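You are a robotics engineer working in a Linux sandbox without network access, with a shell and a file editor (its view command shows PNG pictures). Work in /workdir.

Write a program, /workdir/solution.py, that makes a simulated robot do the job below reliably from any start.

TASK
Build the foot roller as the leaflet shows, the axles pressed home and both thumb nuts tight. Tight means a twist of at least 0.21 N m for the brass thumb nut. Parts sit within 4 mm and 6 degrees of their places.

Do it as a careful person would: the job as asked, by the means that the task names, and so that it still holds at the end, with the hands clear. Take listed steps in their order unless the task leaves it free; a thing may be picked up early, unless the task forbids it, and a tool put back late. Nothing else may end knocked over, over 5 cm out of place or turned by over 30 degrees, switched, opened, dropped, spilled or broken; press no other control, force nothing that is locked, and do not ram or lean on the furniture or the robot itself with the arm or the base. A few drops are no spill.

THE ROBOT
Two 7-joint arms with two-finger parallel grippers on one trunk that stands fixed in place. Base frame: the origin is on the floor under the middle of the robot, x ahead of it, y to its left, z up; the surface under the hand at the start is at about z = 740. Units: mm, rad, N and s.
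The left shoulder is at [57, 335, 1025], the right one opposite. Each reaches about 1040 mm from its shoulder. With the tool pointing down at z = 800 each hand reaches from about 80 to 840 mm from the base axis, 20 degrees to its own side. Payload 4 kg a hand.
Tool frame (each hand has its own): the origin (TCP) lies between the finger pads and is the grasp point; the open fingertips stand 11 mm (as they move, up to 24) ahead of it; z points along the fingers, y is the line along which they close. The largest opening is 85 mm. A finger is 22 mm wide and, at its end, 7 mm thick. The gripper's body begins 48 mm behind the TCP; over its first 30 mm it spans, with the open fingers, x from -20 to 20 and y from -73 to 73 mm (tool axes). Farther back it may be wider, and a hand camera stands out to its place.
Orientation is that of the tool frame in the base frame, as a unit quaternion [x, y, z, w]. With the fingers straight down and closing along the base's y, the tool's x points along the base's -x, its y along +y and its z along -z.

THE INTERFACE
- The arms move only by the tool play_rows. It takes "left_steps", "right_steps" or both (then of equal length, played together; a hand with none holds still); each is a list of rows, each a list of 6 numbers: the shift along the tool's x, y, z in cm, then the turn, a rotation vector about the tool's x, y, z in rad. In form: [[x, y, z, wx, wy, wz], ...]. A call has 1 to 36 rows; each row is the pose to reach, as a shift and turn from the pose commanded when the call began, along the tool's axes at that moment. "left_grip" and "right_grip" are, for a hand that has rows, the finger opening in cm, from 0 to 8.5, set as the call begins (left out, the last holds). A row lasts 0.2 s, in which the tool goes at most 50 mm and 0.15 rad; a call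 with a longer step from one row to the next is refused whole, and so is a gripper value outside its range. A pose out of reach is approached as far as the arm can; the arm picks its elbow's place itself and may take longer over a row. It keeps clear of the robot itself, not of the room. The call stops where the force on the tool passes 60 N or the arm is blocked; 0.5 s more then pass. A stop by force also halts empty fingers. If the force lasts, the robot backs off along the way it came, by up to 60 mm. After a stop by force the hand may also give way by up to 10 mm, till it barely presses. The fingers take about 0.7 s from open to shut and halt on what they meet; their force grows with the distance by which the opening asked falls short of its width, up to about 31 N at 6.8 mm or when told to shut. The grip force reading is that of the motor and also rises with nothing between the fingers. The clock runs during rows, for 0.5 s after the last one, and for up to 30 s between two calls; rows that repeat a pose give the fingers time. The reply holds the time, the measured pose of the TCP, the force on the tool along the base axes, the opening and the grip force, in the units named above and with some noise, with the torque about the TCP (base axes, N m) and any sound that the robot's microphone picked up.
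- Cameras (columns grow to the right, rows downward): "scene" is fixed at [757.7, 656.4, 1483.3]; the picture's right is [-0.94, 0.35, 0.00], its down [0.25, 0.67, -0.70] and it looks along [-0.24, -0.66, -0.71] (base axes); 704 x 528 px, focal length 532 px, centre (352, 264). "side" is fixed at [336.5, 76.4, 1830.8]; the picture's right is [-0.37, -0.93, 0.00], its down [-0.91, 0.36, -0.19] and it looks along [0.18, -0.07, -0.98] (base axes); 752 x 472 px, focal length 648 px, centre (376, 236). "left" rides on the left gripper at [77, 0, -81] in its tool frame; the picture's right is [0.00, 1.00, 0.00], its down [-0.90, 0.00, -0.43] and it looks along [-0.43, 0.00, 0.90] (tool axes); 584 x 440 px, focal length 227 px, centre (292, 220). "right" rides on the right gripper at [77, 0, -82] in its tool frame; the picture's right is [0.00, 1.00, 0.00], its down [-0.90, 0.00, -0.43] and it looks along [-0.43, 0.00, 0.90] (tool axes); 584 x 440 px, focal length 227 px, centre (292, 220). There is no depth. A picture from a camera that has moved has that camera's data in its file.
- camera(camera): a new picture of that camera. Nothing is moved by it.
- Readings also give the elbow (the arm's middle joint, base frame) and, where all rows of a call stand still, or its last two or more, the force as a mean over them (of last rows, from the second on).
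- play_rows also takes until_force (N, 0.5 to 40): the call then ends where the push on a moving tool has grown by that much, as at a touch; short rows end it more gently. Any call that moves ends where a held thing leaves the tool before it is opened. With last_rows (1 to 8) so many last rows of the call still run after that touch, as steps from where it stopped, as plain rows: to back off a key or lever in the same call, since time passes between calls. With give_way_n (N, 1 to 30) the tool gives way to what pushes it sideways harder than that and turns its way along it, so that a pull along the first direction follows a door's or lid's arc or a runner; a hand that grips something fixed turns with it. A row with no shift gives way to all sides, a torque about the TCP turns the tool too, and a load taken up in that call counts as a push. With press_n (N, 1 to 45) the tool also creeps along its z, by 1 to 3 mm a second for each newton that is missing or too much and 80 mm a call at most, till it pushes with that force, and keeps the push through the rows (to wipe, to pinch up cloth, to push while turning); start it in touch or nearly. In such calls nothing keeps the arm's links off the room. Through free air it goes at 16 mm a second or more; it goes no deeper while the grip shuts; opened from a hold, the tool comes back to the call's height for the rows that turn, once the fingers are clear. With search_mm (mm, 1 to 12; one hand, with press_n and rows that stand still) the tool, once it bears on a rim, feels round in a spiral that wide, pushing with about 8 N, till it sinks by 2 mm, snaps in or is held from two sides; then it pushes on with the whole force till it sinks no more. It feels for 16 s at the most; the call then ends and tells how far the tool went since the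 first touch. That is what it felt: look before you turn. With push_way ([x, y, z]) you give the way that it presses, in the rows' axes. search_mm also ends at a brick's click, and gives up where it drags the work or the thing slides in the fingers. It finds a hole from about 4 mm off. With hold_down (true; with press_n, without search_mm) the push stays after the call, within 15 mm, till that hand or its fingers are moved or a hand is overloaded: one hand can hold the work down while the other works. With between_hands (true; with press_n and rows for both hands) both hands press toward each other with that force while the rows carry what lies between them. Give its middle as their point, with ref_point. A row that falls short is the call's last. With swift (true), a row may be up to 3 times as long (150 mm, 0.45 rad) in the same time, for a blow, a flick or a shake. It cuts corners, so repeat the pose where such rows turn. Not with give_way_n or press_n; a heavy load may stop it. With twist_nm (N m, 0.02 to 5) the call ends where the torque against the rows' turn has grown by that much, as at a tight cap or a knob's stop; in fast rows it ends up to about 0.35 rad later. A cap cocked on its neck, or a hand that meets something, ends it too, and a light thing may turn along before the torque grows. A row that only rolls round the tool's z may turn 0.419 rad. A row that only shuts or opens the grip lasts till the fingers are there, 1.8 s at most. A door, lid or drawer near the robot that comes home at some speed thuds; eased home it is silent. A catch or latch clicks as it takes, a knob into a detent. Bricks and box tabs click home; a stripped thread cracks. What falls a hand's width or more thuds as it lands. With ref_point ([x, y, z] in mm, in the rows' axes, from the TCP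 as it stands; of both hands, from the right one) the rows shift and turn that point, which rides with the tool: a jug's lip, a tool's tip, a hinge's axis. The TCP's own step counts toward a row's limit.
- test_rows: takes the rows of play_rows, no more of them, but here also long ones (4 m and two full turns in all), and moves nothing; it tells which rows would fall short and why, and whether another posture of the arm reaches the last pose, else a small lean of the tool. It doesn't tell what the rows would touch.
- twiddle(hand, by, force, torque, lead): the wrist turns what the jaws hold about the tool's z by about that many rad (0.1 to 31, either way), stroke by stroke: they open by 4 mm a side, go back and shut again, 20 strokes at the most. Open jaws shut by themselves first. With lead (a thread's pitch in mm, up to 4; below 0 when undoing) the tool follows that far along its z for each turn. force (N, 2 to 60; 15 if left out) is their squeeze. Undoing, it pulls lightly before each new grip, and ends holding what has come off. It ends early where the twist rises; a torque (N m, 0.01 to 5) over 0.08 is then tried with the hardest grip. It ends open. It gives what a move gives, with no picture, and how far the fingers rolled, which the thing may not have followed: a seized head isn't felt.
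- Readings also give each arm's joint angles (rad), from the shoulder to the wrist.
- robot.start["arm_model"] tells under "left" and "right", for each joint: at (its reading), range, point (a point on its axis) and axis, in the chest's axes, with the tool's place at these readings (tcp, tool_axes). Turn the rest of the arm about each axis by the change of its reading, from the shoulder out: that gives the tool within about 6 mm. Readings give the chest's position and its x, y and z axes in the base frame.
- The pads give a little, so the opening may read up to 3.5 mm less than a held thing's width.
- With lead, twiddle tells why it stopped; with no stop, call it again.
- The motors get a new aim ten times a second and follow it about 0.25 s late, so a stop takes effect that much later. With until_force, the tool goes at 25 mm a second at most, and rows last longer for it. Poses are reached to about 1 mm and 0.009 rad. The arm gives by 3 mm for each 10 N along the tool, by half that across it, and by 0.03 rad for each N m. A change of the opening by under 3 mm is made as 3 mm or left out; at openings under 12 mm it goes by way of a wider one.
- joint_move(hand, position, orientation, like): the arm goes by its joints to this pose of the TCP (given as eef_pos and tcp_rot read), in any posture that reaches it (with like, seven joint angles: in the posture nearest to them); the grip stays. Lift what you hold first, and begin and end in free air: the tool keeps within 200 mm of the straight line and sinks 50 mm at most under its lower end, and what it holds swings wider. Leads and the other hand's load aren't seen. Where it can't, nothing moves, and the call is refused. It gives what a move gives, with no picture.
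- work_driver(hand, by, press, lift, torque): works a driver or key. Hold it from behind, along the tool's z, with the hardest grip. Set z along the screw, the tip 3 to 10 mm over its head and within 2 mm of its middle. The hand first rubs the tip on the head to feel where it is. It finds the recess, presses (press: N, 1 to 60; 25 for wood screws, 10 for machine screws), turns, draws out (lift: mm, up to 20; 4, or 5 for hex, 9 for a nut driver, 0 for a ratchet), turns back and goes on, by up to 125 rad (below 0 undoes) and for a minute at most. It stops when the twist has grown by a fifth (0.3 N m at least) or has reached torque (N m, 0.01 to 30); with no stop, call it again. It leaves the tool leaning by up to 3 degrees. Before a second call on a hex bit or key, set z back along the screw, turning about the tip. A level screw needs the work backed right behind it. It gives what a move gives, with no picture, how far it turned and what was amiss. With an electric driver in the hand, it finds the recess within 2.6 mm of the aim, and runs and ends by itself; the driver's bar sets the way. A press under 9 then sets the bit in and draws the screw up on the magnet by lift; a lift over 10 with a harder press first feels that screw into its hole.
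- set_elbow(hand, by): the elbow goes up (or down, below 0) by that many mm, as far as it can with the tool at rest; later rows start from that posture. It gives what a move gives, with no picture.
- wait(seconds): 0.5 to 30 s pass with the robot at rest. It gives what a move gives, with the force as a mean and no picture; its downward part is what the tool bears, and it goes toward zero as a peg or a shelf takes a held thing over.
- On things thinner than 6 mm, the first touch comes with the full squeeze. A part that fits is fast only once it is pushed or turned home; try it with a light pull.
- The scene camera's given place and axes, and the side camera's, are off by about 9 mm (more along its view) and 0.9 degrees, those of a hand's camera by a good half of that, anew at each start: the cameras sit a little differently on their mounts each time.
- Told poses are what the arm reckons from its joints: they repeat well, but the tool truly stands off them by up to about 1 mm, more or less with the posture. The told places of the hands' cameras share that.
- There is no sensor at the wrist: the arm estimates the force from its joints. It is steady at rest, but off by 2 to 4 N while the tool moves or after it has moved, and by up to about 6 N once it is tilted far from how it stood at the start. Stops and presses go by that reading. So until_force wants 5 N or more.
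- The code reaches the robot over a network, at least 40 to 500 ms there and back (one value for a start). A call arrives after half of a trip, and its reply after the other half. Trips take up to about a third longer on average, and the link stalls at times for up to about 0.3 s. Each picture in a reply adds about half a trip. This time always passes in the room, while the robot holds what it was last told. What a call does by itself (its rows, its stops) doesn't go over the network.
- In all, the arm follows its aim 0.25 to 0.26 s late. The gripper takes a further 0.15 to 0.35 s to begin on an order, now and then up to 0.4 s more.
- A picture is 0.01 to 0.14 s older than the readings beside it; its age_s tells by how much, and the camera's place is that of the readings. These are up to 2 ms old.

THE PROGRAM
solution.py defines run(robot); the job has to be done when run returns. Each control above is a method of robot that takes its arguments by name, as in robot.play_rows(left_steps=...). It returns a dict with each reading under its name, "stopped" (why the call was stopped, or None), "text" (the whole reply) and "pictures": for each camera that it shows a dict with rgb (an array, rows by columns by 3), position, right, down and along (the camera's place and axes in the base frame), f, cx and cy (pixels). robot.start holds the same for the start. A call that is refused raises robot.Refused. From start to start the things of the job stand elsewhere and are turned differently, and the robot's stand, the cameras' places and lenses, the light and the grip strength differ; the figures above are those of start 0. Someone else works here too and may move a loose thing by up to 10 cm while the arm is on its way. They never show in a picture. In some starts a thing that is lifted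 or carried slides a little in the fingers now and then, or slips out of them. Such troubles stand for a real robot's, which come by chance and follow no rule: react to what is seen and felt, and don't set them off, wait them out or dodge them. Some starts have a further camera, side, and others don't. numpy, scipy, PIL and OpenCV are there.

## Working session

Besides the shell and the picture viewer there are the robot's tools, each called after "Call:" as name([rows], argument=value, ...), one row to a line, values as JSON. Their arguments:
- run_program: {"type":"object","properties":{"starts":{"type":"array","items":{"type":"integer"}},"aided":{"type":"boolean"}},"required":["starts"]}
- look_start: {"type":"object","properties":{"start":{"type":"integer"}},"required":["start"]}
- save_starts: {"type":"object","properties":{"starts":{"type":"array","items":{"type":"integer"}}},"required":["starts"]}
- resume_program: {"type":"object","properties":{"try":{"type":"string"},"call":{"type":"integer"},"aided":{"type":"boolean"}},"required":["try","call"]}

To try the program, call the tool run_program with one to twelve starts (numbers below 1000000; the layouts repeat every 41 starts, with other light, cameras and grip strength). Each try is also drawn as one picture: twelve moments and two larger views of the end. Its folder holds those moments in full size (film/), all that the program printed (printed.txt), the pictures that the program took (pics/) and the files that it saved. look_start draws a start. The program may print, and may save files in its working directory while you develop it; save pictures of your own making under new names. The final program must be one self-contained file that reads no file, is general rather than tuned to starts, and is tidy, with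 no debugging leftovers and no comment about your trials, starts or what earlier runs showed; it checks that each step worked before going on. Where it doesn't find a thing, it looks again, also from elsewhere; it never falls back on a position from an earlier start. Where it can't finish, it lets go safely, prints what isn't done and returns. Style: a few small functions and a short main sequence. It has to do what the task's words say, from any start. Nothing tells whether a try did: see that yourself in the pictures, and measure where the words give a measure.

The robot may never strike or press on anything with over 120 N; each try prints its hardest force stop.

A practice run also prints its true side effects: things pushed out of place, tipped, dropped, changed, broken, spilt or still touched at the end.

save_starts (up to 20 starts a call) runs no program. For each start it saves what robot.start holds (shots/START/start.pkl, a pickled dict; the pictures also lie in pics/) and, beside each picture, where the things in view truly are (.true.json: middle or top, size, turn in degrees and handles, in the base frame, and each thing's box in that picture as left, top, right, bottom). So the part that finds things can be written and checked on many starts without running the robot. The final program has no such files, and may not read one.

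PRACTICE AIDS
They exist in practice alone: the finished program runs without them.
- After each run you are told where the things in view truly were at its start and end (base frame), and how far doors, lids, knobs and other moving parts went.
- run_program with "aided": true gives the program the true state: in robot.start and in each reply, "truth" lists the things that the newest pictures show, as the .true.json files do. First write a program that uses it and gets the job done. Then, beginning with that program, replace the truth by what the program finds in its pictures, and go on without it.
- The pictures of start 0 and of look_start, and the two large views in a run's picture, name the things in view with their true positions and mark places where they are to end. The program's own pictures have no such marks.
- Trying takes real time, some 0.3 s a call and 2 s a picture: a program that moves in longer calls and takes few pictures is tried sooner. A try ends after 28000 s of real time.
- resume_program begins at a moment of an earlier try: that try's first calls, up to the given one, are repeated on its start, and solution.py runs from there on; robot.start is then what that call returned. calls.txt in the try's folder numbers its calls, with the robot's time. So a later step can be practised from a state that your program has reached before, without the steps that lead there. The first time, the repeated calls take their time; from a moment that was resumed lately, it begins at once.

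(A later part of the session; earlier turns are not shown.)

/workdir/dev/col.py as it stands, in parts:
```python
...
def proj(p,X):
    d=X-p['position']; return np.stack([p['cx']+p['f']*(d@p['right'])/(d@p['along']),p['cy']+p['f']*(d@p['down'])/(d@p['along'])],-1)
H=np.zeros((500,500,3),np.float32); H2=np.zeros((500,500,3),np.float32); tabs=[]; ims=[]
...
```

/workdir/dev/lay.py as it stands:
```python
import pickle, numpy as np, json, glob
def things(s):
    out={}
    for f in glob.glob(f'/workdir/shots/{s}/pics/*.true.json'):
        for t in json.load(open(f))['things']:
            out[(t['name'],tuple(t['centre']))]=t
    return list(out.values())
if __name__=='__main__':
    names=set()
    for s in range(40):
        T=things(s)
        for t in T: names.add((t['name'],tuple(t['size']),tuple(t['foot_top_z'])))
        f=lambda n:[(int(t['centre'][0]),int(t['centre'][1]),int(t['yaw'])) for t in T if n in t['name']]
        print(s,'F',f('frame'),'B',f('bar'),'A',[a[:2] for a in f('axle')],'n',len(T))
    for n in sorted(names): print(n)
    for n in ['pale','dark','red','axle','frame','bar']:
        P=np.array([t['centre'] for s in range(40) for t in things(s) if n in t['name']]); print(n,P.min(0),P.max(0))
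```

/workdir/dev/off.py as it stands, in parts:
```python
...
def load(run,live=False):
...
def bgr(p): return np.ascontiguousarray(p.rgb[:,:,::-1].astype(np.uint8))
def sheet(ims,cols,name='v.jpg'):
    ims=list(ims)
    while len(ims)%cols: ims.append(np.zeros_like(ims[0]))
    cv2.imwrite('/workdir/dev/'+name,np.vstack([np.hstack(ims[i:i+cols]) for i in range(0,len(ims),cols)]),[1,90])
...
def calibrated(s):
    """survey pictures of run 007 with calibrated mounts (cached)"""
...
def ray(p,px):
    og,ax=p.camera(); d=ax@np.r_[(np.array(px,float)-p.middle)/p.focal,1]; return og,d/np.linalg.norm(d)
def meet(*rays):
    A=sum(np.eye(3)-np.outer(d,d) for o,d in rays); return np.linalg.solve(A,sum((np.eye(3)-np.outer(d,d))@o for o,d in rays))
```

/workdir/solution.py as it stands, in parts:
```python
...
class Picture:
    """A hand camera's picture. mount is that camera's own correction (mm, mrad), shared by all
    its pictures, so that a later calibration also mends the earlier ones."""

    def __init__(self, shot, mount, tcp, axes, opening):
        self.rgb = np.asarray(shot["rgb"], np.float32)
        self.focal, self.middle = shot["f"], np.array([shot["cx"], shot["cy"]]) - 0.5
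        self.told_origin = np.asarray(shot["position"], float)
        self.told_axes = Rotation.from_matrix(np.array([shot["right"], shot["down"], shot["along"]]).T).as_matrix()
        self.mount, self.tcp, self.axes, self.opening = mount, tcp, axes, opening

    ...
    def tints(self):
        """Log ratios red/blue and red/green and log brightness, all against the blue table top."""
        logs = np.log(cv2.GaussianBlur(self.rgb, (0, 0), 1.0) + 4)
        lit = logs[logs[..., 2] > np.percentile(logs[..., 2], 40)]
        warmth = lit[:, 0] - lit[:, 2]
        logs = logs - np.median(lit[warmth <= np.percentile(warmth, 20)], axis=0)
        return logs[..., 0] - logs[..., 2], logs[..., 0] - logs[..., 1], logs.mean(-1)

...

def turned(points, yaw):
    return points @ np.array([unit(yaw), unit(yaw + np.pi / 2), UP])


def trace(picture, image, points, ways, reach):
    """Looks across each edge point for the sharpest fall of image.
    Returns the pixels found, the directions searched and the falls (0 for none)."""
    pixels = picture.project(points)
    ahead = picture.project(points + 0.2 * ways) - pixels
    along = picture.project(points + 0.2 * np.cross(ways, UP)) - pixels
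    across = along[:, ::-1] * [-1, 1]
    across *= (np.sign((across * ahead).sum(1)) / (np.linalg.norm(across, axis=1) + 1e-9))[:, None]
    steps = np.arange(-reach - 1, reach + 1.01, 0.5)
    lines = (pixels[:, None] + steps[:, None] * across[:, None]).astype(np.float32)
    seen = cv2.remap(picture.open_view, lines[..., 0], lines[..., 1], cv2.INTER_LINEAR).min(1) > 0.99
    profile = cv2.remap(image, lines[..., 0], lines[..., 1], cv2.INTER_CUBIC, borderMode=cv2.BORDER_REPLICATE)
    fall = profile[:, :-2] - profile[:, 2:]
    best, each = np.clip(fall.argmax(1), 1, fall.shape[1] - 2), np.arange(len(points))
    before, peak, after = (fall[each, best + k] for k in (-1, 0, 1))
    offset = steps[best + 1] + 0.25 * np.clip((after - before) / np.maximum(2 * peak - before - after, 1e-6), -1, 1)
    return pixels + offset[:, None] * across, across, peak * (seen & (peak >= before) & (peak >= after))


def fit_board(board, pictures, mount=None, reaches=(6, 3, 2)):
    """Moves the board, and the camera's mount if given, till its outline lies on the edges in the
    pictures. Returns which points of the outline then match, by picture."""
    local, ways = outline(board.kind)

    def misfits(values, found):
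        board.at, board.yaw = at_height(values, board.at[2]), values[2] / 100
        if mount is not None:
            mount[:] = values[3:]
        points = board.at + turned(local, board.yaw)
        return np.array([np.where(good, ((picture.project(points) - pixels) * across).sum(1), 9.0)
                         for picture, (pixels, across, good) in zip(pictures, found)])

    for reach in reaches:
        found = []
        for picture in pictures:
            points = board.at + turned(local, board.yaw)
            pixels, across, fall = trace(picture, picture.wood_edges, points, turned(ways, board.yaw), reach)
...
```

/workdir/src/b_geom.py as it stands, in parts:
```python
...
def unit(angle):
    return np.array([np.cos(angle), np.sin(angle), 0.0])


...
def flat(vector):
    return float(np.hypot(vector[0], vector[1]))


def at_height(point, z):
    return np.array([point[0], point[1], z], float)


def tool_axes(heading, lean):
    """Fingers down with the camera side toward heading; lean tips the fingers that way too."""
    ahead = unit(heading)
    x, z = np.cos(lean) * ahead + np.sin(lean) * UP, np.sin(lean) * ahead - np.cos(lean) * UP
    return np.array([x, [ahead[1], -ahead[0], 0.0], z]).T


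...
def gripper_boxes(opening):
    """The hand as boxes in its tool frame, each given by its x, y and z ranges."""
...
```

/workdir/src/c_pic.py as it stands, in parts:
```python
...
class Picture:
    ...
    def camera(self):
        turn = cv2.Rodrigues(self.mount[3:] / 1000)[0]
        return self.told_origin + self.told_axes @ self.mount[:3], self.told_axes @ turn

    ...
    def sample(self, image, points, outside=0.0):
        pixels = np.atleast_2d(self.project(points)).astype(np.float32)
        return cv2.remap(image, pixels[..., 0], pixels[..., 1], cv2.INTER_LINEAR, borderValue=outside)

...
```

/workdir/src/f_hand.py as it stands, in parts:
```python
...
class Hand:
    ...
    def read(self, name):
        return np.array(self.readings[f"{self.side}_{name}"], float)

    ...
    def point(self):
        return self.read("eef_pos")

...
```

View /workdir/dev/v.jpg

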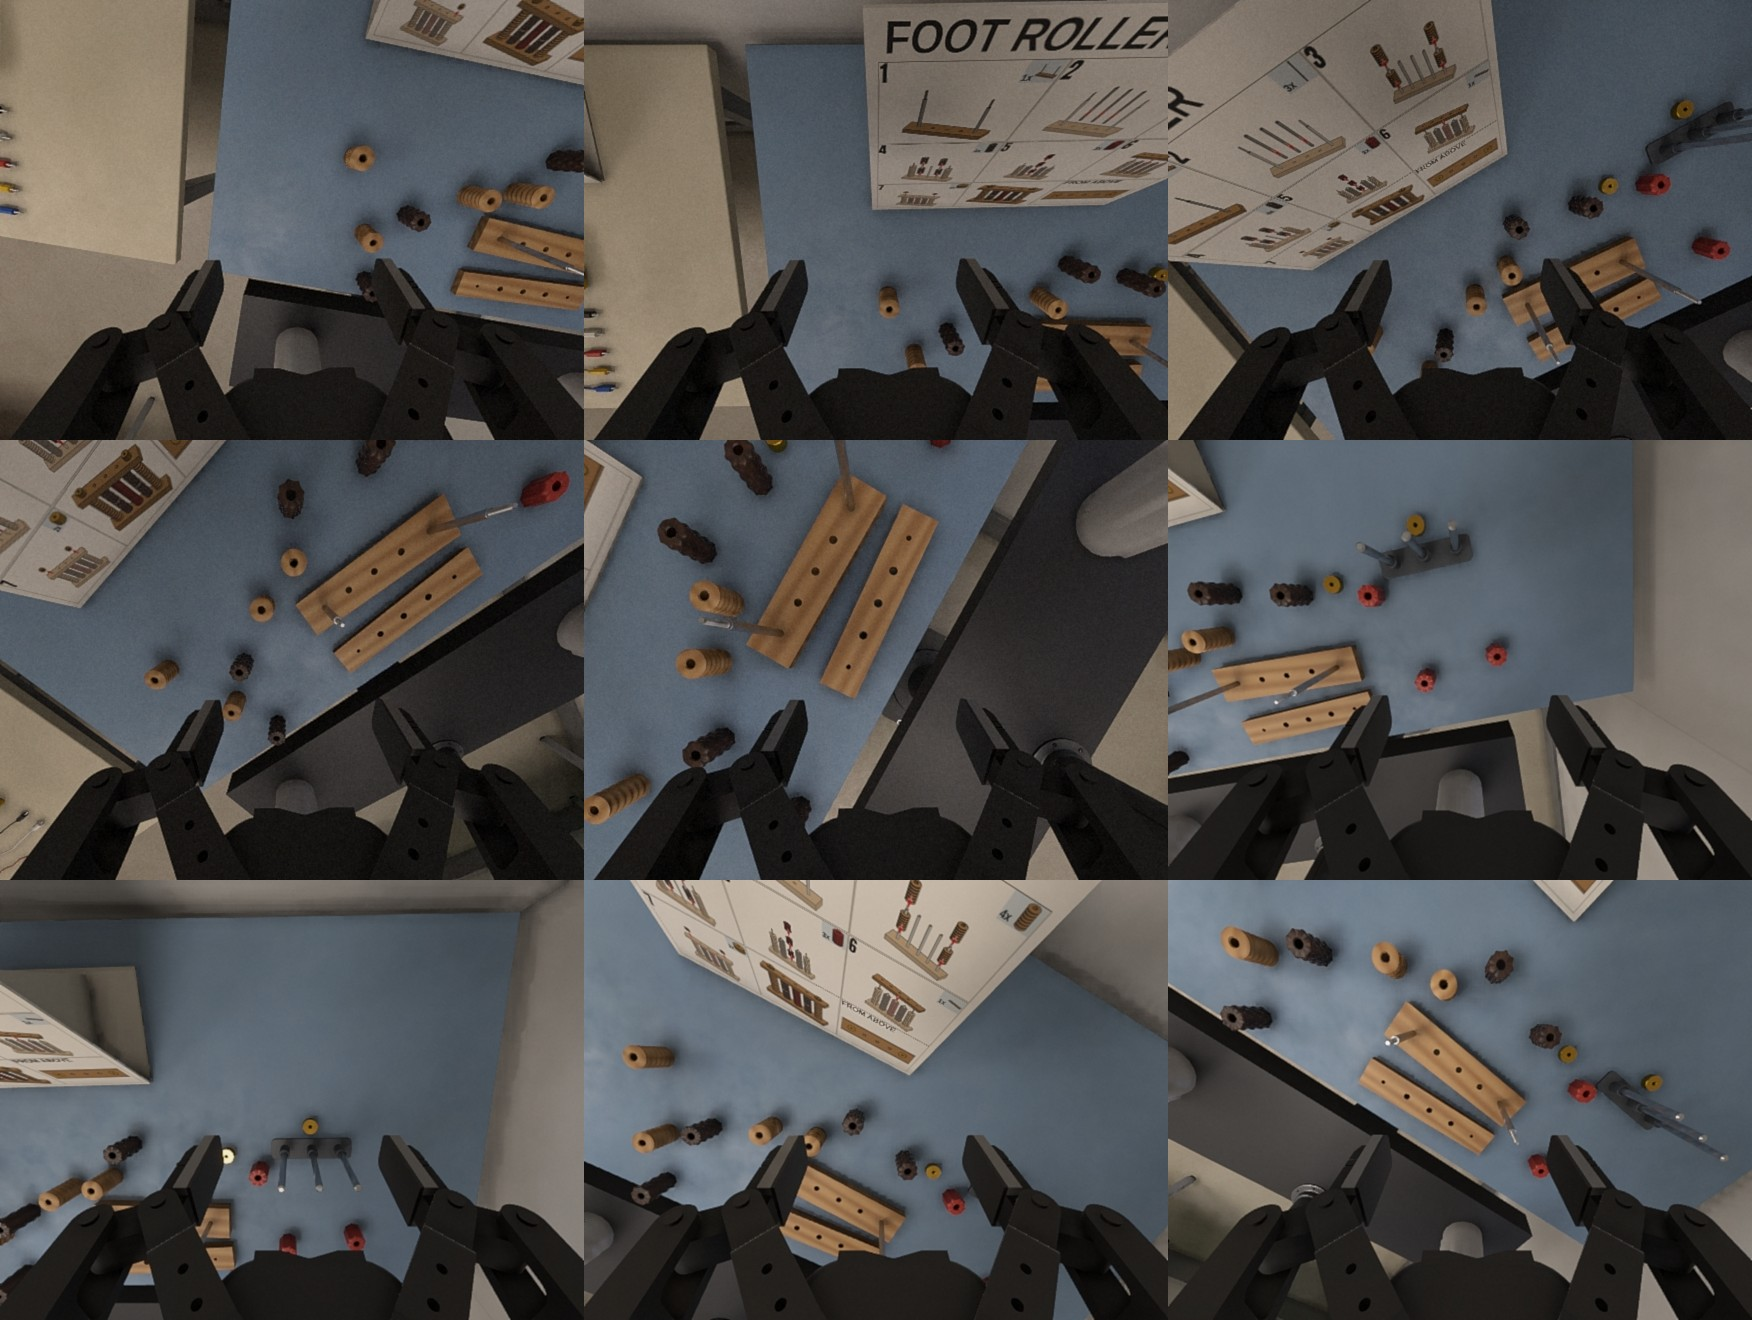

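```bash
cd /workdir && python3 - <<'E'
import sys; sys.path.insert(0,'dev')
from off import *
P=calibrated(34)
def on(p,px,z=740): o,d=ray(p,px); return o+d*(z-o[2])/d[2]
ll=meet(ray(P[1],(288,208)),ray(P[0],(366,37)),ray(P[2],(145,268)),ray(P[3],(81,168))); lr=meet(ray(P[2],(339,153)),ray(P[12],(325,196)),ray(P[11],(150,202)))
print(ll,lr,flat(ll-lr),on(P[11],(134,86),742))
u=(lr-ll)/np.linalg.norm(lr-ll)
o,d=ray(P[1],(279,4)); t=((ll-o)@u)/(d@u); print('top',o+t*d,P[1].camera()[0],P[1].tcp)
for p,px,c in ((P[12],(524,0),lr),(P[2],(325,0),lr),(P[11],(0,94),lr)):
    o,d=ray(p,px); t=((c-o)@u)/(d@u); q=o+t*d; print(q,np.degrees(np.arctan2(q[2]-c[2],flat(q-c))))
# rectified holder and nut, from close views
P,m=load('011_start0'); m['right'][:]=[-4.29,-5.07,1.3,-2.56,-4.35,-5.61]
P8,m8=load('008_start0'); m8['right'][:]=m['right']
def rect(p,c,yaw,z,half=(90,40),res=4):
    a=np.arange(-half[0],half[0],1/res); b=np.arange(-half[1],half[1],1/res)
    pts=at_height(c,z)+a[None,:,None]*unit(yaw)+b[:,None,None]*unit(yaw+np.pi/2)
    im=p.sample(p.rgb,pts)[:,:,::-1].clip(0,255).astype(np.uint8).copy()
    for k in range(-half[0]//10*10,half[0],10): cv2.line(im,((k+half[0])*res,0),((k+half[0])*res,8+8*(k%50==0)),(0,255,255),1)
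    for k in range(-half[1]//10*10,half[1],10): cv2.line(im,(0,(k+half[1])*res),(8+8*(k==0),(k+half[1])*res),(0,255,255),1)
    return im
c=np.array([584.6,-371.6]); y=np.radians(82.4)
sheet([rect(P8[0],c,y,746),rect(P8[19],c,y,746),rect(P[6],c,y,746),rect(P[6],c,y,776),rect(P8[19],c,y,776),rect(P8[0],c,y,879),rect(P[6],(678.3,-276.3),0,752),rect(P8[16],c,y,879)],2)
E
```

```text
[637.12 341.88 743.28] [645.01 -77.92 745.81] 419.8770305962425 [836.55 -71.68 742.  ]
top [803.63 346.44 980.82] [ 692.86  339.62 1151.83] [ 637.5  335.1 1040.9]
[ 784.58  -73.74 1003.8 ] 61.57752841556437
[754.93 -74.64 946.96] 61.334155180849514
[761.21 -74.62 931.78] 57.99053910596681
```

View /workdir/dev/v.jpg

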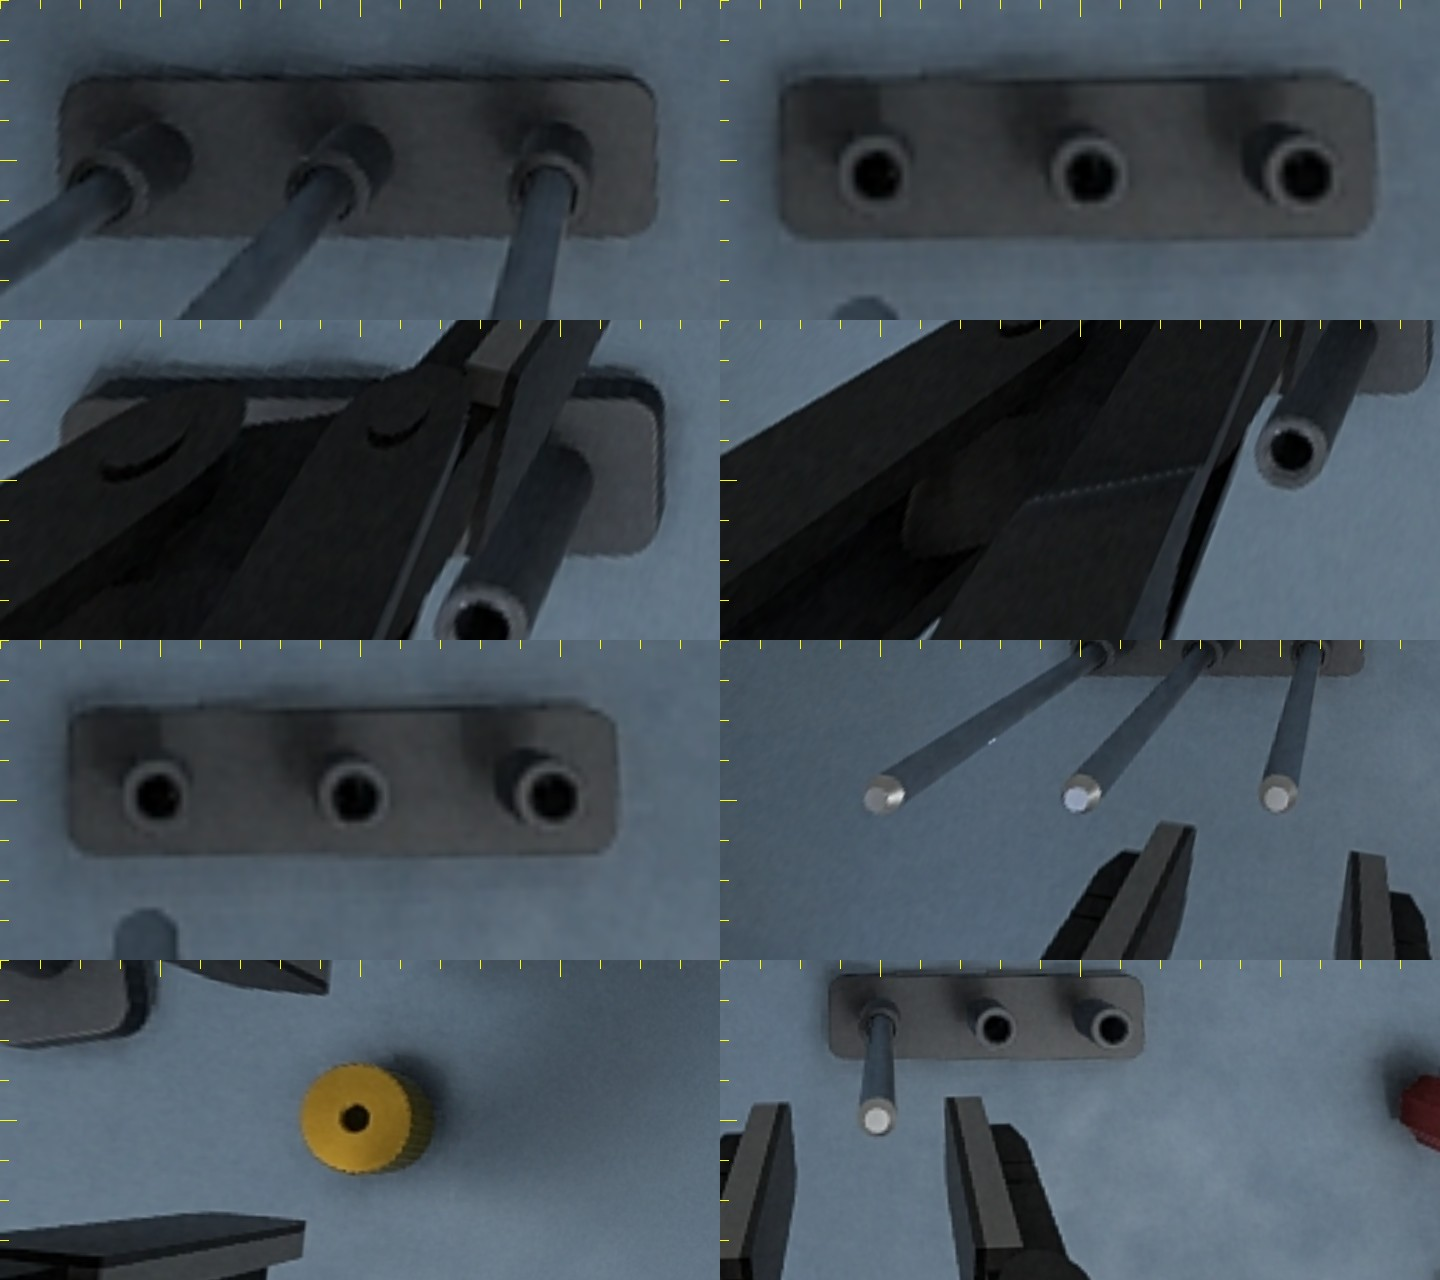

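```bash
cd /workdir && cp -r src dev/src_v0 && cat dev/e3.py | head -40; cat > src/a_head.py <<'E'
"""Builds the foot roller of the leaflet with two arms and their hand cameras.

The hands survey the table and calibrate their cameras on a wooden board. Then every part is
looked at again, picked, measured in the fingers, brought to its seat and checked there.
Lengths are in mm and angles in rad, in the base frame unless a comment says otherwise.
"""
import itertools
from dataclasses import dataclass, field
from functools import cached_property, lru_cache

import cv2
import numpy as np
from scipy.optimize import least_squares
from scipy.spatial.transform import Rotation

# ---------------------------------------------------------------- the kit and the robot

TABLE = 740.0
UP = np.array([0.0, 0.0, 1.0])
SIZE = {  # length, width, height
    "frame": (260, 64, 18), "post": (10, 10, 155), "bar": (260, 52, 16), "axle": (10, 10, 133),
    "pale": (35, 35, 54), "dark": (35, 35, 54), "red": (35, 35, 36), "nut": (27, 27, 12),
    "holder": (148, 40, 8), "socket": (18, 18, 42), "leaflet": (420, 195, 265),
}
ROLLERS = ("pale", "dark", "red")
BORE = {"pale": 6.5, "dark": 6.5, "red": 6.5, "nut": 3.5}                        # radius
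COLOUR = {"pale": "wood", "dark": "dark", "red": "red", "nut": "brass"}
PITCH, SOCKET_PITCH = 47.0, 50.0  # between the seats of the frame (-2 to 2) and of the holder
AXLE_FOOT, BAR_FOOT, POST_TOP = TABLE + 6, TABLE + 127, TABLE + 155
SHOULDER = {"left": np.array([57.0, 335.0, 1025.0]), "right": np.array([57.0, -335.0, 1025.0])}
UPPER_ARM, FOREARM, WRIST_TO_TCP = 421.0, 314.5, 309.5


class Trouble(Exception):
    """A step did not go as it should."""


E
python3 - <<'E'
s=open('/workdir/src/b_geom.py').read()
s=s.replace('''def tool_axes(''','''def turned(points, yaw):
    return points @ np.array([unit(yaw), unit(yaw + np.pi / 2), UP])


def circle(radius, count):
    """Points round the origin, and the way outward at each."""
    rays = np.array([unit(angle) for angle in np.arange(count) * 2 * np.pi / count])
    return radius * rays, rays


@dataclass(eq=False)
class Thing:
    """A box or an upright cylinder, and the parts that ride on it, placed along its own axes."""
    kind: str
    at: np.ndarray                # the middle of its foot
    yaw: float = 0.0
    size: tuple = None
    parts: list = field(default_factory=list)

    def __post_init__(self):
        self.at, self.size = np.array(self.at, float), self.size or SIZE[self.kind]

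    @property
    def top(self):
        return self.at[2] + self.size[2]

    @property
    def is_round(self):
        return self.size[0] == self.size[1]

    def place(self, along, across=0.0, up=0.0):
        return self.at + turned(np.array([along, across, up]), self.yaw)

    def pieces(self):
        return [self] + [Thing(part.kind, self.place(*part.at), self.yaw, part.size) for part in self.parts]

    def distance(self, points):
        """Signed distance of the points from its outline, seen from above."""
        if self.is_round:
            return np.hypot(points[..., 0] - self.at[0], points[..., 1] - self.at[1]) - self.size[0] / 2
        beyond = np.abs(turned(points - self.at, -self.yaw)[..., :2]) - np.array(self.size[:2]) / 2
        return np.linalg.norm(np.maximum(beyond, 0), axis=-1) + np.minimum(beyond.max(-1), 0)

    def corners(self):
        foot = circle(0.5, 12)[0] if self.is_round else np.array([[x, y, 0] for x in (-.5, .5) for y in (-.5, .5)])
        return self.at + turned(np.r_[foot, foot + UP] * self.size, self.yaw)


def tool_axes(''')
open('/workdir/src/b_geom.py','w').write(s)
E
cat > src/c_pic.py <<'E'
# ---------------------------------------------------------------- pictures

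class Picture:
    """A hand camera's picture. mount is that camera's own correction (mm, mrad), shared by all
    its pictures, so that a later calibration also mends the earlier ones."""

    def __init__(self, shot, mount, tcp, axes, opening):
        self.rgb = np.asarray(shot["rgb"], np.float32)
        self.focal, self.middle = shot["f"], np.array([shot["cx"], shot["cy"]]) - 0.5
        self.told_origin = np.asarray(shot["position"], float)
        self.told_axes = Rotation.from_matrix(np.array([shot["right"], shot["down"], shot["along"]]).T).as_matrix()
        self.mount, self.tcp, self.axes, self.opening = mount, tcp, axes, opening

    def camera(self):
        turn = cv2.Rodrigues(self.mount[3:] / 1000)[0]
        return self.told_origin + self.told_axes @ self.mount[:3], self.told_axes @ turn

    def project(self, points):
        origin, axes = self.camera()
        local = (np.asarray(points) - origin) @ axes
        return self.middle + self.focal * local[..., :2] / np.maximum(local[..., 2:], 5)

    def sample(self, image, points):
        pixels = np.atleast_2d(self.project(points)).astype(np.float32)
        return cv2.remap(image, pixels[..., 0], pixels[..., 1], cv2.INTER_LINEAR)

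    def view(self, blockers=()):
        """1 where neither the hand's own fingers nor these things block the view."""
        mask = np.ones(self.rgb.shape[:2], np.float32)
        fingers = [self.tcp + np.array(list(itertools.product(*box))) @ self.axes.T
                   for box in gripper_boxes(self.opening) if max(box[2]) > -60]
        for corners in fingers + [thing.corners() for thing in blockers]:
            cv2.fillConvexPoly(mask, cv2.convexHull(self.project(corners).astype(np.int32)), 0)
        return cv2.erode(mask, np.ones((7, 7), np.uint8))

    @cached_property
    def tints(self):
        """Log ratios red/blue and red/green and log brightness, all against the blue table top."""
        logs = np.log(cv2.GaussianBlur(self.rgb, (0, 0), 1.0) + 4)
        lit = logs[logs[..., 2] > np.percentile(logs[..., 2], 40)]
        warmth = lit[:, 0] - lit[:, 2]
        logs = logs - np.median(lit[warmth <= np.percentile(warmth, 20)], axis=0)
        return logs[..., 0] - logs[..., 2], logs[..., 0] - logs[..., 1], logs.mean(-1)

    def mask(self, stuff):
        """1 where the picture has the colour of this stuff, bores and highlights in it included."""
        warm, red, light = self.tints
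        brass = (warm > 0.55) & ((red < 0.33 * warm) | ((warm - red > 0.76) & (red < 0.45 * warm)))
        mask = {
            "table": lambda: (warm < 0.14) & (light > -0.6),
            "wood": lambda: (warm > 0.62) & (red < 0.54 * warm) & (light > -1.1) & ~brass,
            "red": lambda: (warm > 0.55) & (red > 0.68 * warm),
            "dark": lambda: (warm > 0.27) & (warm < 0.9) & (red > 0.47 * warm) & (light < -0.45),
            "brass": lambda: brass,
            "grey": lambda: (warm > 0.08) & (warm < 0.33) & (light < -0.3),
        }[stuff]().astype(np.uint8)
        if stuff != "table":
            rims = cv2.findContours(mask, cv2.RETR_LIST, cv2.CHAIN_APPROX_SIMPLE)[0]
            for rim in rims:
                if 0 < cv2.contourArea(rim, oriented=True) < 900:
                    cv2.fillPoly(mask, [rim], 1)
        return mask.astype(np.float32)

    def edges(self, kind):
        """An image that falls by about 1 across the outline of this kind of thing."""
        smooth = cv2.GaussianBlur(self.rgb, (0, 0), 0.7)
        if kind == "holder":
            return -np.log(smooth[..., 2] + 4)
        if kind in BORE:
            return np.log(smooth[..., :2].mean(-1) + 12)
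        wood = smooth[..., 0][self.mask("wood") > 0]
        return (smooth[..., 0] / (np.percentile(wood, 70) if wood.size else 180.0)) ** 2


E
cat > src/d_fit.py <<'E'
# ---------------------------------------------------------------- exact places from edges

@lru_cache(maxsize=None)
def outline(kind):
    """Points on the edges of a thing's top face, and at each the way off that face."""
    length, width, height = SIZE[kind]
    if kind in BORE:
        rim, rays = circle(BORE[kind], 20)
        return rim + height * UP, -rays
    points, ways = [], []
    for s in (-1, 1):
        for t in np.linspace(-1, 1, 28):
            points.append([t * (length / 2 - 7), s * width / 2, 0])
            ways.append([0, s, 0])
        for t in np.linspace(-1, 1, 10):
            points.append([s * length / 2, t * (width / 2 - 7), 0])
            ways.append([s, 0, 0])
    for seat in {"bar": range(-2, 3), "frame": range(-1, 2), "holder": []}[kind]:
        rim, rays = circle(3.5 if abs(seat) == 2 else 5.6, 12)
        points += list(rim + [seat * PITCH, 0, 0])
        ways += list(-rays)
    return np.array(points) + height * UP, np.array(ways, float)


def seen_outline(thing, picture):
    """The outline where the thing now is. The holder shows its foot on the side toward the camera."""
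    points, ways = (turned(part, thing.yaw) for part in outline(thing.kind))
    points = points + thing.at
    if thing.kind == "holder":
        points[((picture.told_origin - points) * ways).sum(1) > 0, 2] = TABLE
    return points, ways


def trace(picture, image, view, points, ways, reach):
    """Looks across each edge point for the sharpest fall of image.
    Returns the pixels found, the directions searched, which points are in view and which show a fall."""
    pixels = picture.project(points)
    ahead = picture.project(points + 0.2 * ways) - pixels
    along = picture.project(points + 0.2 * np.cross(ways, UP)) - pixels
    across = along[:, ::-1] * [-1, 1]
    across *= (np.sign((across * ahead).sum(1)) / (np.linalg.norm(across, axis=1) + 1e-9))[:, None]
    steps = np.arange(-reach - 1, reach + 1.01, 0.5)
    lines = (pixels[:, None] + steps[:, None] * across[:, None]).astype(np.float32)
    seen = cv2.remap(view, lines[..., 0], lines[..., 1], cv2.INTER_LINEAR).min(1) > 0.99
    profile = cv2.remap(image, lines[..., 0], lines[..., 1], cv2.INTER_CUBIC, borderMode=cv2.BORDER_REPLICATE)
    fall = profile[:, :-2] - profile[:, 2:]
    best, each = np.clip(fall.argmax(1), 1, fall.shape[1] - 2), np.arange(len(points))
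    before, peak, after = (fall[each, best + k] for k in (-1, 0, 1))
    offset = steps[best + 1] + 0.25 * np.clip((after - before) / np.maximum(2 * peak - before - after, 1e-6), -1, 1)
    return pixels + offset[:, None] * across, across, seen, seen & (peak > 0.05) & (peak >= np.maximum(before, after))


def fit(thing, pictures, blockers=(), reaches=(6, 3, 2), mount=None):
    """Moves the thing, and the camera's mount if given, till its outline lies on the edges in the
    pictures. Returns how many points of the outline then match and how many are in view."""
    images = [(picture, picture.edges(thing.kind), picture.view(blockers)) for picture in pictures]
    start = np.r_[thing.at[:2], thing.yaw * 100, [] if mount is None else mount]

    def misfits(values, found):
        thing.at, thing.yaw = at_height(values, thing.at[2]), values[2] / 100
        if mount is not None:
            mount[:] = values[3:]
        return np.concatenate([((picture.project(seen_outline(thing, picture)[0]) - pixels) * across).sum(1)[good]
                               for picture, (pixels, across, _, good) in zip(pictures, found)])

    values = start
    for reach in reaches:
        found = [trace(*image, *seen_outline(thing, image[0]), reach) for image in images]
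        values = least_squares(lambda v: np.r_[misfits(v, found), (v - start) / 15], values,
                               loss="cauchy", f_scale=reach / 4, max_nfev=12, diff_step=1e-6).x
        errors = misfits(values, found)
    return int((np.abs(errors) < 0.8).sum()), int(sum(seen.sum() for _, _, seen, _ in found))


E
cat > src/e_find.py <<'E'
# ---------------------------------------------------------------- finding things on the table

CELL = 3.0
GRID = np.stack(np.meshgrid(np.arange(150, 1100, CELL), np.arange(-780, 780, CELL), [0.0], indexing="ij"), -1)[:, :, 0]


def cell_of(point):
    return tuple(np.clip(np.round((point[:2] - GRID[0, 0, :2]) / CELL).astype(int), 0, np.array(GRID.shape[:2]) - 1))


def table_map(pictures, stuff, heights, blockers=(), unseen=0.0):
    """For each spot of the table, how surely this stuff is over it at all these heights (0 to 1).
    Near views count most."""
    weights = np.full(GRID.shape[:2], 1e-3, np.float32)
    total = weights * unseen
    planes = [GRID + (TABLE + height) * UP for height in heights]
    for picture in pictures:
        layers = np.dstack([picture.mask(stuff), picture.view(blockers)])
        share, weight = np.min([picture.sample(layers, plane) for plane in planes], axis=0).transpose(2, 0, 1)
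        weight = weight * (400 ** 2 / ((planes[0] - picture.told_origin) ** 2).sum(-1)) ** 2
        total, weights = total + weight * share, weights + weight
    return (total / weights).astype(np.float32)


def find_shape(evidence, shape, yaws, rim=7.0):
    """The best place for this shape: evidence inside it and none right around it."""
    reach = flat(shape.size) / 2 + rim
    ticks = np.arange(-(reach // CELL), reach // CELL + 1) * CELL
    points, best = np.stack(np.meshgrid(ticks, ticks, [0.0], indexing="ij"), -1)[:, :, 0], (-9.0, None)
    for yaw in yaws:
        distance = Thing(shape.kind, np.zeros(3), yaw, shape.size).distance(points)
        inside, around = (distance < 0) & (distance > -35), (distance >= 0) & (distance < rim)
        if shape.kind == "leaflet":
            around &= turned(points, -yaw)[..., 1] < 0
        score = cv2.filter2D(evidence, -1, (inside / inside.sum() - around / around.sum()).astype(np.float32))
        if score.max() > best[0]:
            at = at_height(GRID[np.unravel_index(score.argmax(), score.shape)], TABLE)
            best = float(score.max()), Thing(shape.kind, at, yaw, shape.size)
    return best


def find_all(evidence, shape, least, most=6):
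    """All places where this shape scores at least so much, the best first."""
    evidence, found = evidence.copy(), []
    for _ in range(most):
        score, thing = find_shape(evidence, shape, [0.0] if shape.is_round else np.arange(0, np.pi, 0.045))
        if score < least:
            break
        evidence[thing.distance(GRID) < 7] = 0
        thing.score = score
        found.append(thing)
    return found


def find_table(pictures):
    """How far inside the table's outline each spot is; below 0 outside."""
    bare = cv2.morphologyEx((table_map(pictures, "table", [0]) > 0.5).astype(np.uint8), cv2.MORPH_OPEN, np.ones((5, 5)))
    rims = cv2.findContours(bare, cv2.RETR_EXTERNAL, cv2.CHAIN_APPROX_SIMPLE)[0]
    top = cv2.fillConvexPoly(np.zeros_like(bare), cv2.convexHull(max(rims, key=cv2.contourArea)), 1)
    return CELL * (cv2.distanceTransform(top, cv2.DIST_L2, 5) - cv2.distanceTransform(1 - top, cv2.DIST_L2, 5))


def find_leaflet(pictures):
    """The leaflet, as steps that rise from its lower edge. That edge has bare table before and beside it."""
    length, depth, height = SIZE["leaflet"]
    hidden = 1 - np.max([table_map([picture], "table", [0]) for picture in pictures], axis=0)
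    score, strip = find_shape(hidden, Thing("leaflet", np.zeros(3), 0, (length, 70, 0)),
                              np.arange(-0.9, 0.9, 0.04) - np.pi / 2, rim=15)
    steps = [Thing("leaflet", [0, 12 * k, 0], size=(length, depth - 24 * k, height * (k + 1) / 6)) for k in range(6)]
    print('leaflet',score)
    return [Thing("leaflet", strip.place(0, depth / 2 - 35), strip.yaw, (length, depth, 5), steps)] * (score > 0.6)


def find_boards(pictures, kinds, blockers=()):
    """The frame and the bar. They differ in width and holes, so their edges tell which is which."""
    spots = find_all(table_map(pictures, "wood", [17], blockers), Thing("frame", np.zeros(3)), 0.3, len(kinds))

    def tried(spot, kind):
        nearest = sorted(pictures, key=lambda picture: flat(picture.told_origin - spot.at))[:4]
        boards = [Thing(kind, spot.at, spot.yaw) for _ in nearest]
        return max(((fit(board, [picture], blockers, (10, 5, 3, 2))[0], board)
                    for board, picture in zip(boards, nearest)), key=lambda pair: pair[0])

    fits = {(spot, kind): tried(spot, kind) for spot in spots for kind in kinds}
    choices = [[fits[pair] for pair in zip(spots, order)] for order in itertools.permutations(kinds)]
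    best = max(choices, key=lambda choice: sum(matched for matched, _ in choice))
    return [board for matched, board in best if matched > 30]


E
cat > dev/t2.py <<'E'
import sys,time; sys.path.insert(0,'/workdir/dev')
from off import *
ims=[]
for s in (1,2,6,9,29,34):
    P=calibrated(s); P=[P[o+i] for o in (0,10) for i in (0,1,2,3,4,6,7,9)]; T=truth_of(s)
    t0=time.time()
    inside=find_table(P); lf=find_leaflet(P); t1=time.time()
    bl=[p for l in lf for p in l.pieces()]
    B=find_boards(P,['frame','bar'],bl); t2=time.time()
    bl+=B
    H=find_all(table_map(P,'grey',[6],bl)*(inside>0),Thing('holder',np.zeros(3)),0.1,2); t3=time.time()
    F=[]
    for k,c in COLOUR.items():
        h=SIZE[k][2]
        f=find_all(table_map(P,c,[2,h/2,h-2],bl)*(inside>0),Thing(k,np.zeros(3)),0.2,7); F+=f
        tr=[np.array(t['centre']) for t in T if k in t['name']]
        print('  ',k,[(round(x.score,2),round(min([flat(x.at-t) for t in tr]+[99]))) for x in f])
    ax=np.mean([t['centre'] for t in T if 'axle' in t['name']],0)
    print(s,[b.kind for b in B],[(round(h.score,2),(h.at-ax)[:2]) for h in H],np.diff([t0,t1,t2,t3,time.time()]))
    w=0;tot=0
    for p in P:
        pl=GRID+TABLE*UP; wt=p.sample(p.view(),pl)*(400/np.linalg.norm(pl-p.told_origin,axis=-1))**6; tot=tot+wt[...,None]*p.sample(p.rgb,pl); w=w+wt
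    im=(tot/(w[...,None]+1e-6))[:,:,::-1].astype(np.uint8).copy()
    im[np.abs(inside)<4]=(0,255,0)
    for t in bl+H[:1]+F: im[np.abs(t.distance(GRID))<1.6]=(0,255,255)
    ims.append(im[::-1,::-1])
sheet(ims,3)
E
python3 dev/t2.py
```

```text
def run(robot):
    g=Rig(robot)
    a=np.radians(6); u=np.array([np.cos(a),np.sin(a),0]); R=facing(a,np.radians(30))
    c=np.array([721,2,765.])-118*u
    g.move('right',[450,-330,1050])
    g.move('left',c+[0,0,200]-30*u,R,grip=85); g.say('left')
    g.move('left',c+[0,0,60]-30*u,R,hold=1); g.look('left','pre')
    g.move('left',c,R,step=15,hold=1); g.say('left'); g.look('left','at')
    g.grip('left',0); g.say('left'); g.look('left','grip')
    g.move('left',c+[-40,-30,0],R,step=10,hold=1); g.say('left','drag'); g.look('left','drag')
    R2=facing(np.radians(-29),np.radians(30))
    g.move('left',c+[-60,-60,0],R2,step=10,turn=.05,hold=1); g.say('left','turn'); g.look('left','turn'); g.look('scene')
    g.grip('left',85)
    p,_=g.pose('left')
    g.move('left',p-80*R2[:,2]); g.move('left',[450,200,1050],facing(0))
    g.save()
leaflet 0.8956460952758789
   pale [(0.84, 2), (0.8, 0), (0.78, 1), (0.76, 1)]
   dark [(0.64, 1), (0.63, 2), (0.6, 1), (0.55, 1)]
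   red [(0.82, 1), (0.81, 2), (0.8, 1)]
   nut [(0.74, 99), (0.7, 99)]
1 ['bar', 'frame'] [(0.78, array([ 0.67, -2.33])), (0.16, array([-206.33,  285.67]))] [1.02 1.63 1.09 1.5 ]
leaflet 0.9370281100273132
   pale [(0.86, 2), (0.85, 2), (0.85, 2), (0.77, 2)]
   dark [(0.69, 2), (0.58, 2), (0.51, 3), (0.43, 1)]
   red [(0.84, 1), (0.81, 1), (0.78, 2)]
   nut [(0.78, 99), (0.74, 99)]
2 ['bar', 'frame'] [(0.74, array([2.  , 2.67])), (0.19, array([-118.  ,  680.67]))] [0.89 1.66 1.08 1.5 ]
leaflet 0.9133647084236145
   pale [(0.86, 2), (0.83, 2), (0.81, 1), (0.77, 1)]
   dark [(0.67, 1), (0.53, 1), (0.35, 2)]
   red [(0.81, 2), (0.81, 2), (0.81, 1)]
   nut [(0.83, 99), (0.79, 99)]
6 ['bar', 'frame'] [(0.79, array([-1.33,  0.33])), (0.13, array([-415.33,  690.33]))] [0.86 1.62 1.07 1.49]
leaflet 0.9621870517730713
   pale [(0.88, 1), (0.84, 1), (0.81, 1), (0.8, 1)]
   dark [(0.58, 1), (0.5, 2), (0.47, 1), (0.35, 3)]
   red [(0.83, 2), (0.76, 4), (0.73, 1)]
   nut [(0.69, 99), (0.68, 99)]
9 ['bar', 'frame'] [(0.68, array([-2., -1.])), (0.15, array([-32., 569.]))] [0.89 1.68 1.1  1.55]
leaflet 0.9056695103645325
   pale [(0.86, 1), (0.84, 2), (0.83, 0), (0.81, 2)]
   dark [(0.61, 1), (0.58, 1), (0.53, 3), (0.39, 3)]
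   red [(0.84, 1), (0.81, 2), (0.8, 2)]
   nut [(0.79, 99), (0.73, 99)]
29 ['bar', 'frame'] [(0.68, array([-1.33,  1.  ])), (0.19, array([-28.33, 187.  ]))] [0.92 1.7  1.1  1.54]
leaflet 0.9582516551017761
   pale [(0.85, 1), (0.84, 0), (0.83, 1), (0.8, 1)]
   dark [(0.69, 2), (0.62, 1), (0.46, 1), (0.29, 4)]
   red [(0.83, 2), (0.82, 2), (0.79, 1)]
   nut [(0.78, 99), (0.73, 99)]
34 ['bar', 'frame'] [(0.7, array([ 0.67, -1.  ])), (0.13, array([363.67, 803.  ]))] [0.86 1.67 1.08 1.49]
```

View /workdir/dev/v.jpg

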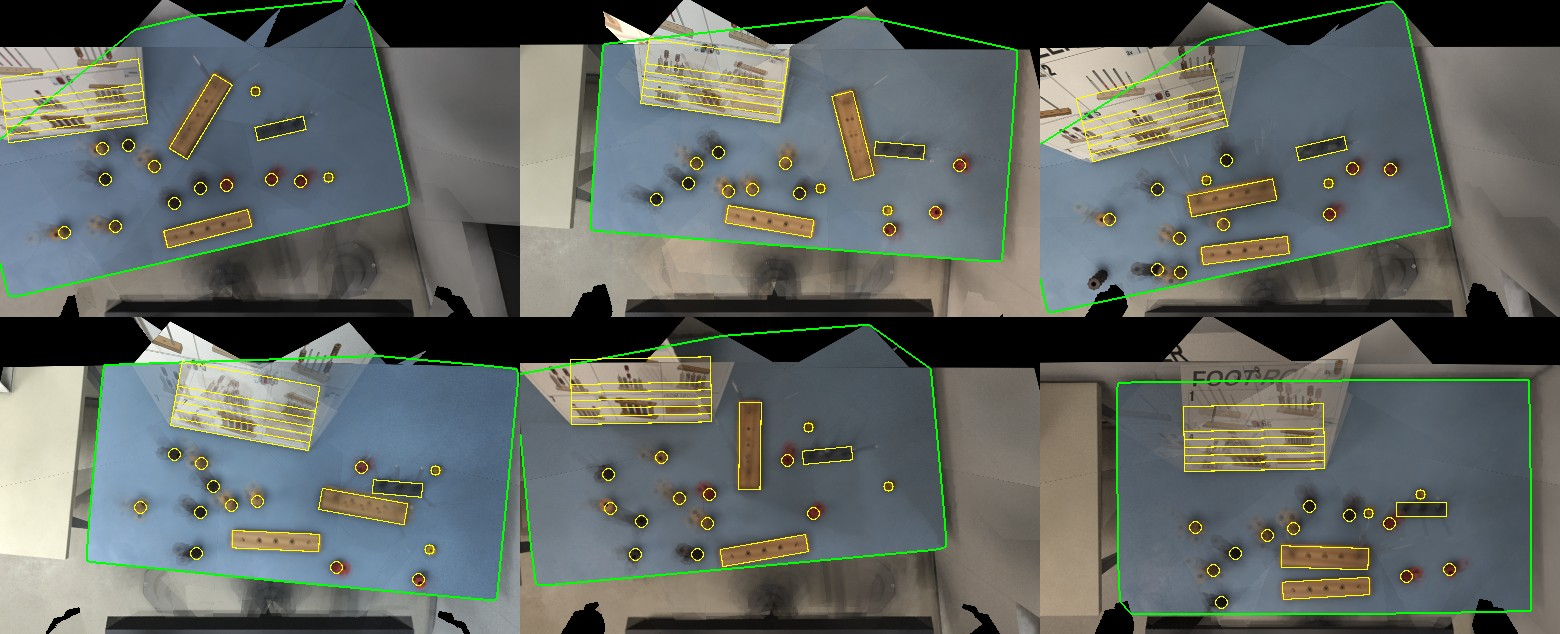

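```bash
cd /workdir && cat > dev/t3.py <<'E'
import sys,time; sys.path.insert(0,'/workdir/dev')
from off import *
crops=[];crops2=[]; S={'dark':[],'red':[],'pale':[],'ring':[]}
for s in (1,2,6,9,29,34):
    P=calibrated(s); T=truth_of(s); n=0
    for p in P:
        v=p.view(); w,r,l=p.tints
        for t in T:
            k=t['name'].split()[0]
            if k not in S: continue
            th=Thing(k,at_height(t['centre'],740),size=(28,28,SIZE[k][2]))
            px=p.project(th.corners())
            if px.min()<25 or px[:,0].max()>560 or px[:,1].max()>415: continue
            m=cv2.fillConvexPoly(np.zeros(v.shape,np.uint8),cv2.convexHull(px.astype(np.int32)),1)>0
            if v[m].min()<1: continue
            S[k].append(np.c_[w[m],r[m],l[m]][::5])
            if k=='dark' and p.mask('dark')[m].mean()<.8 and len(crops)<40 and n<7:
                n+=1
                c=px.mean(0); f=lambda im:cv2.resize(cv2.getRectSubPix(im,(70,70),tuple(map(float,c))),None,fx=2,fy=2,interpolation=0)
                crops.append(np.vstack([f(cv2.convertScaleAbs(bgr(p),alpha=1.6)),f(cv2.cvtColor((p.mask('dark')*255).astype(np.uint8),8))]))
    a=np.concatenate(S['dark']); print(s,np.percentile(a,[2,10,50,90,98],axis=0).T.round(2).tolist(), np.percentile(a[:,1]/a[:,0],[2,10,50,90]).round(2)); S['dark']=[]
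for k in('red','pale'):
    a=np.concatenate(S[k]); print(k,np.percentile(a,[2,10,50,90,98],axis=0).T.round(2).tolist())
sheet(crops,10)
E
python3 dev/t3.py
```

```text
1 [[0.12, 0.28, 0.53, 0.68, 0.81], [0.1, 0.2, 0.34, 0.41, 0.51], [-2.35, -1.47, -0.97, -0.62, -0.39]] [0.57 0.59 0.62 0.74]
2 [[0.08, 0.27, 0.51, 0.68, 0.86], [0.07, 0.2, 0.33, 0.42, 0.54], [-2.2, -1.46, -1.0, -0.58, -0.26]] [0.58 0.6  0.65 0.76]
6 [[0.13, 0.31, 0.55, 0.71, 0.92], [0.09, 0.21, 0.34, 0.42, 0.5], [-2.2, -1.54, -1.11, -0.5, -0.16]] [0.46 0.58 0.63 0.71]
9 [[0.1, 0.24, 0.47, 0.64, 0.77], [0.09, 0.18, 0.31, 0.4, 0.48], [-2.31, -1.43, -1.05, -0.42, -0.22]] [0.57 0.6  0.66 0.78]
29 [[0.07, 0.21, 0.48, 0.64, 0.76], [0.05, 0.15, 0.3, 0.39, 0.45], [-2.09, -1.56, -1.13, -0.56, -0.34]] [0.54 0.57 0.63 0.74]
34 [[0.14, 0.31, 0.56, 0.71, 0.83], [0.1, 0.22, 0.35, 0.44, 0.53], [-2.2, -1.51, -1.08, -0.56, -0.22]] [0.55 0.58 0.64 0.74]
red [[0.43, 0.88, 1.27, 1.45, 1.88], [0.4, 0.78, 1.06, 1.19, 1.56], [-1.8, -1.09, -0.67, -0.33, -0.15]]
pale [[0.65, 0.83, 0.93, 1.04, 1.29], [0.33, 0.38, 0.42, 0.47, 0.55], [-1.42, -0.84, -0.21, 0.12, 0.25]]
```

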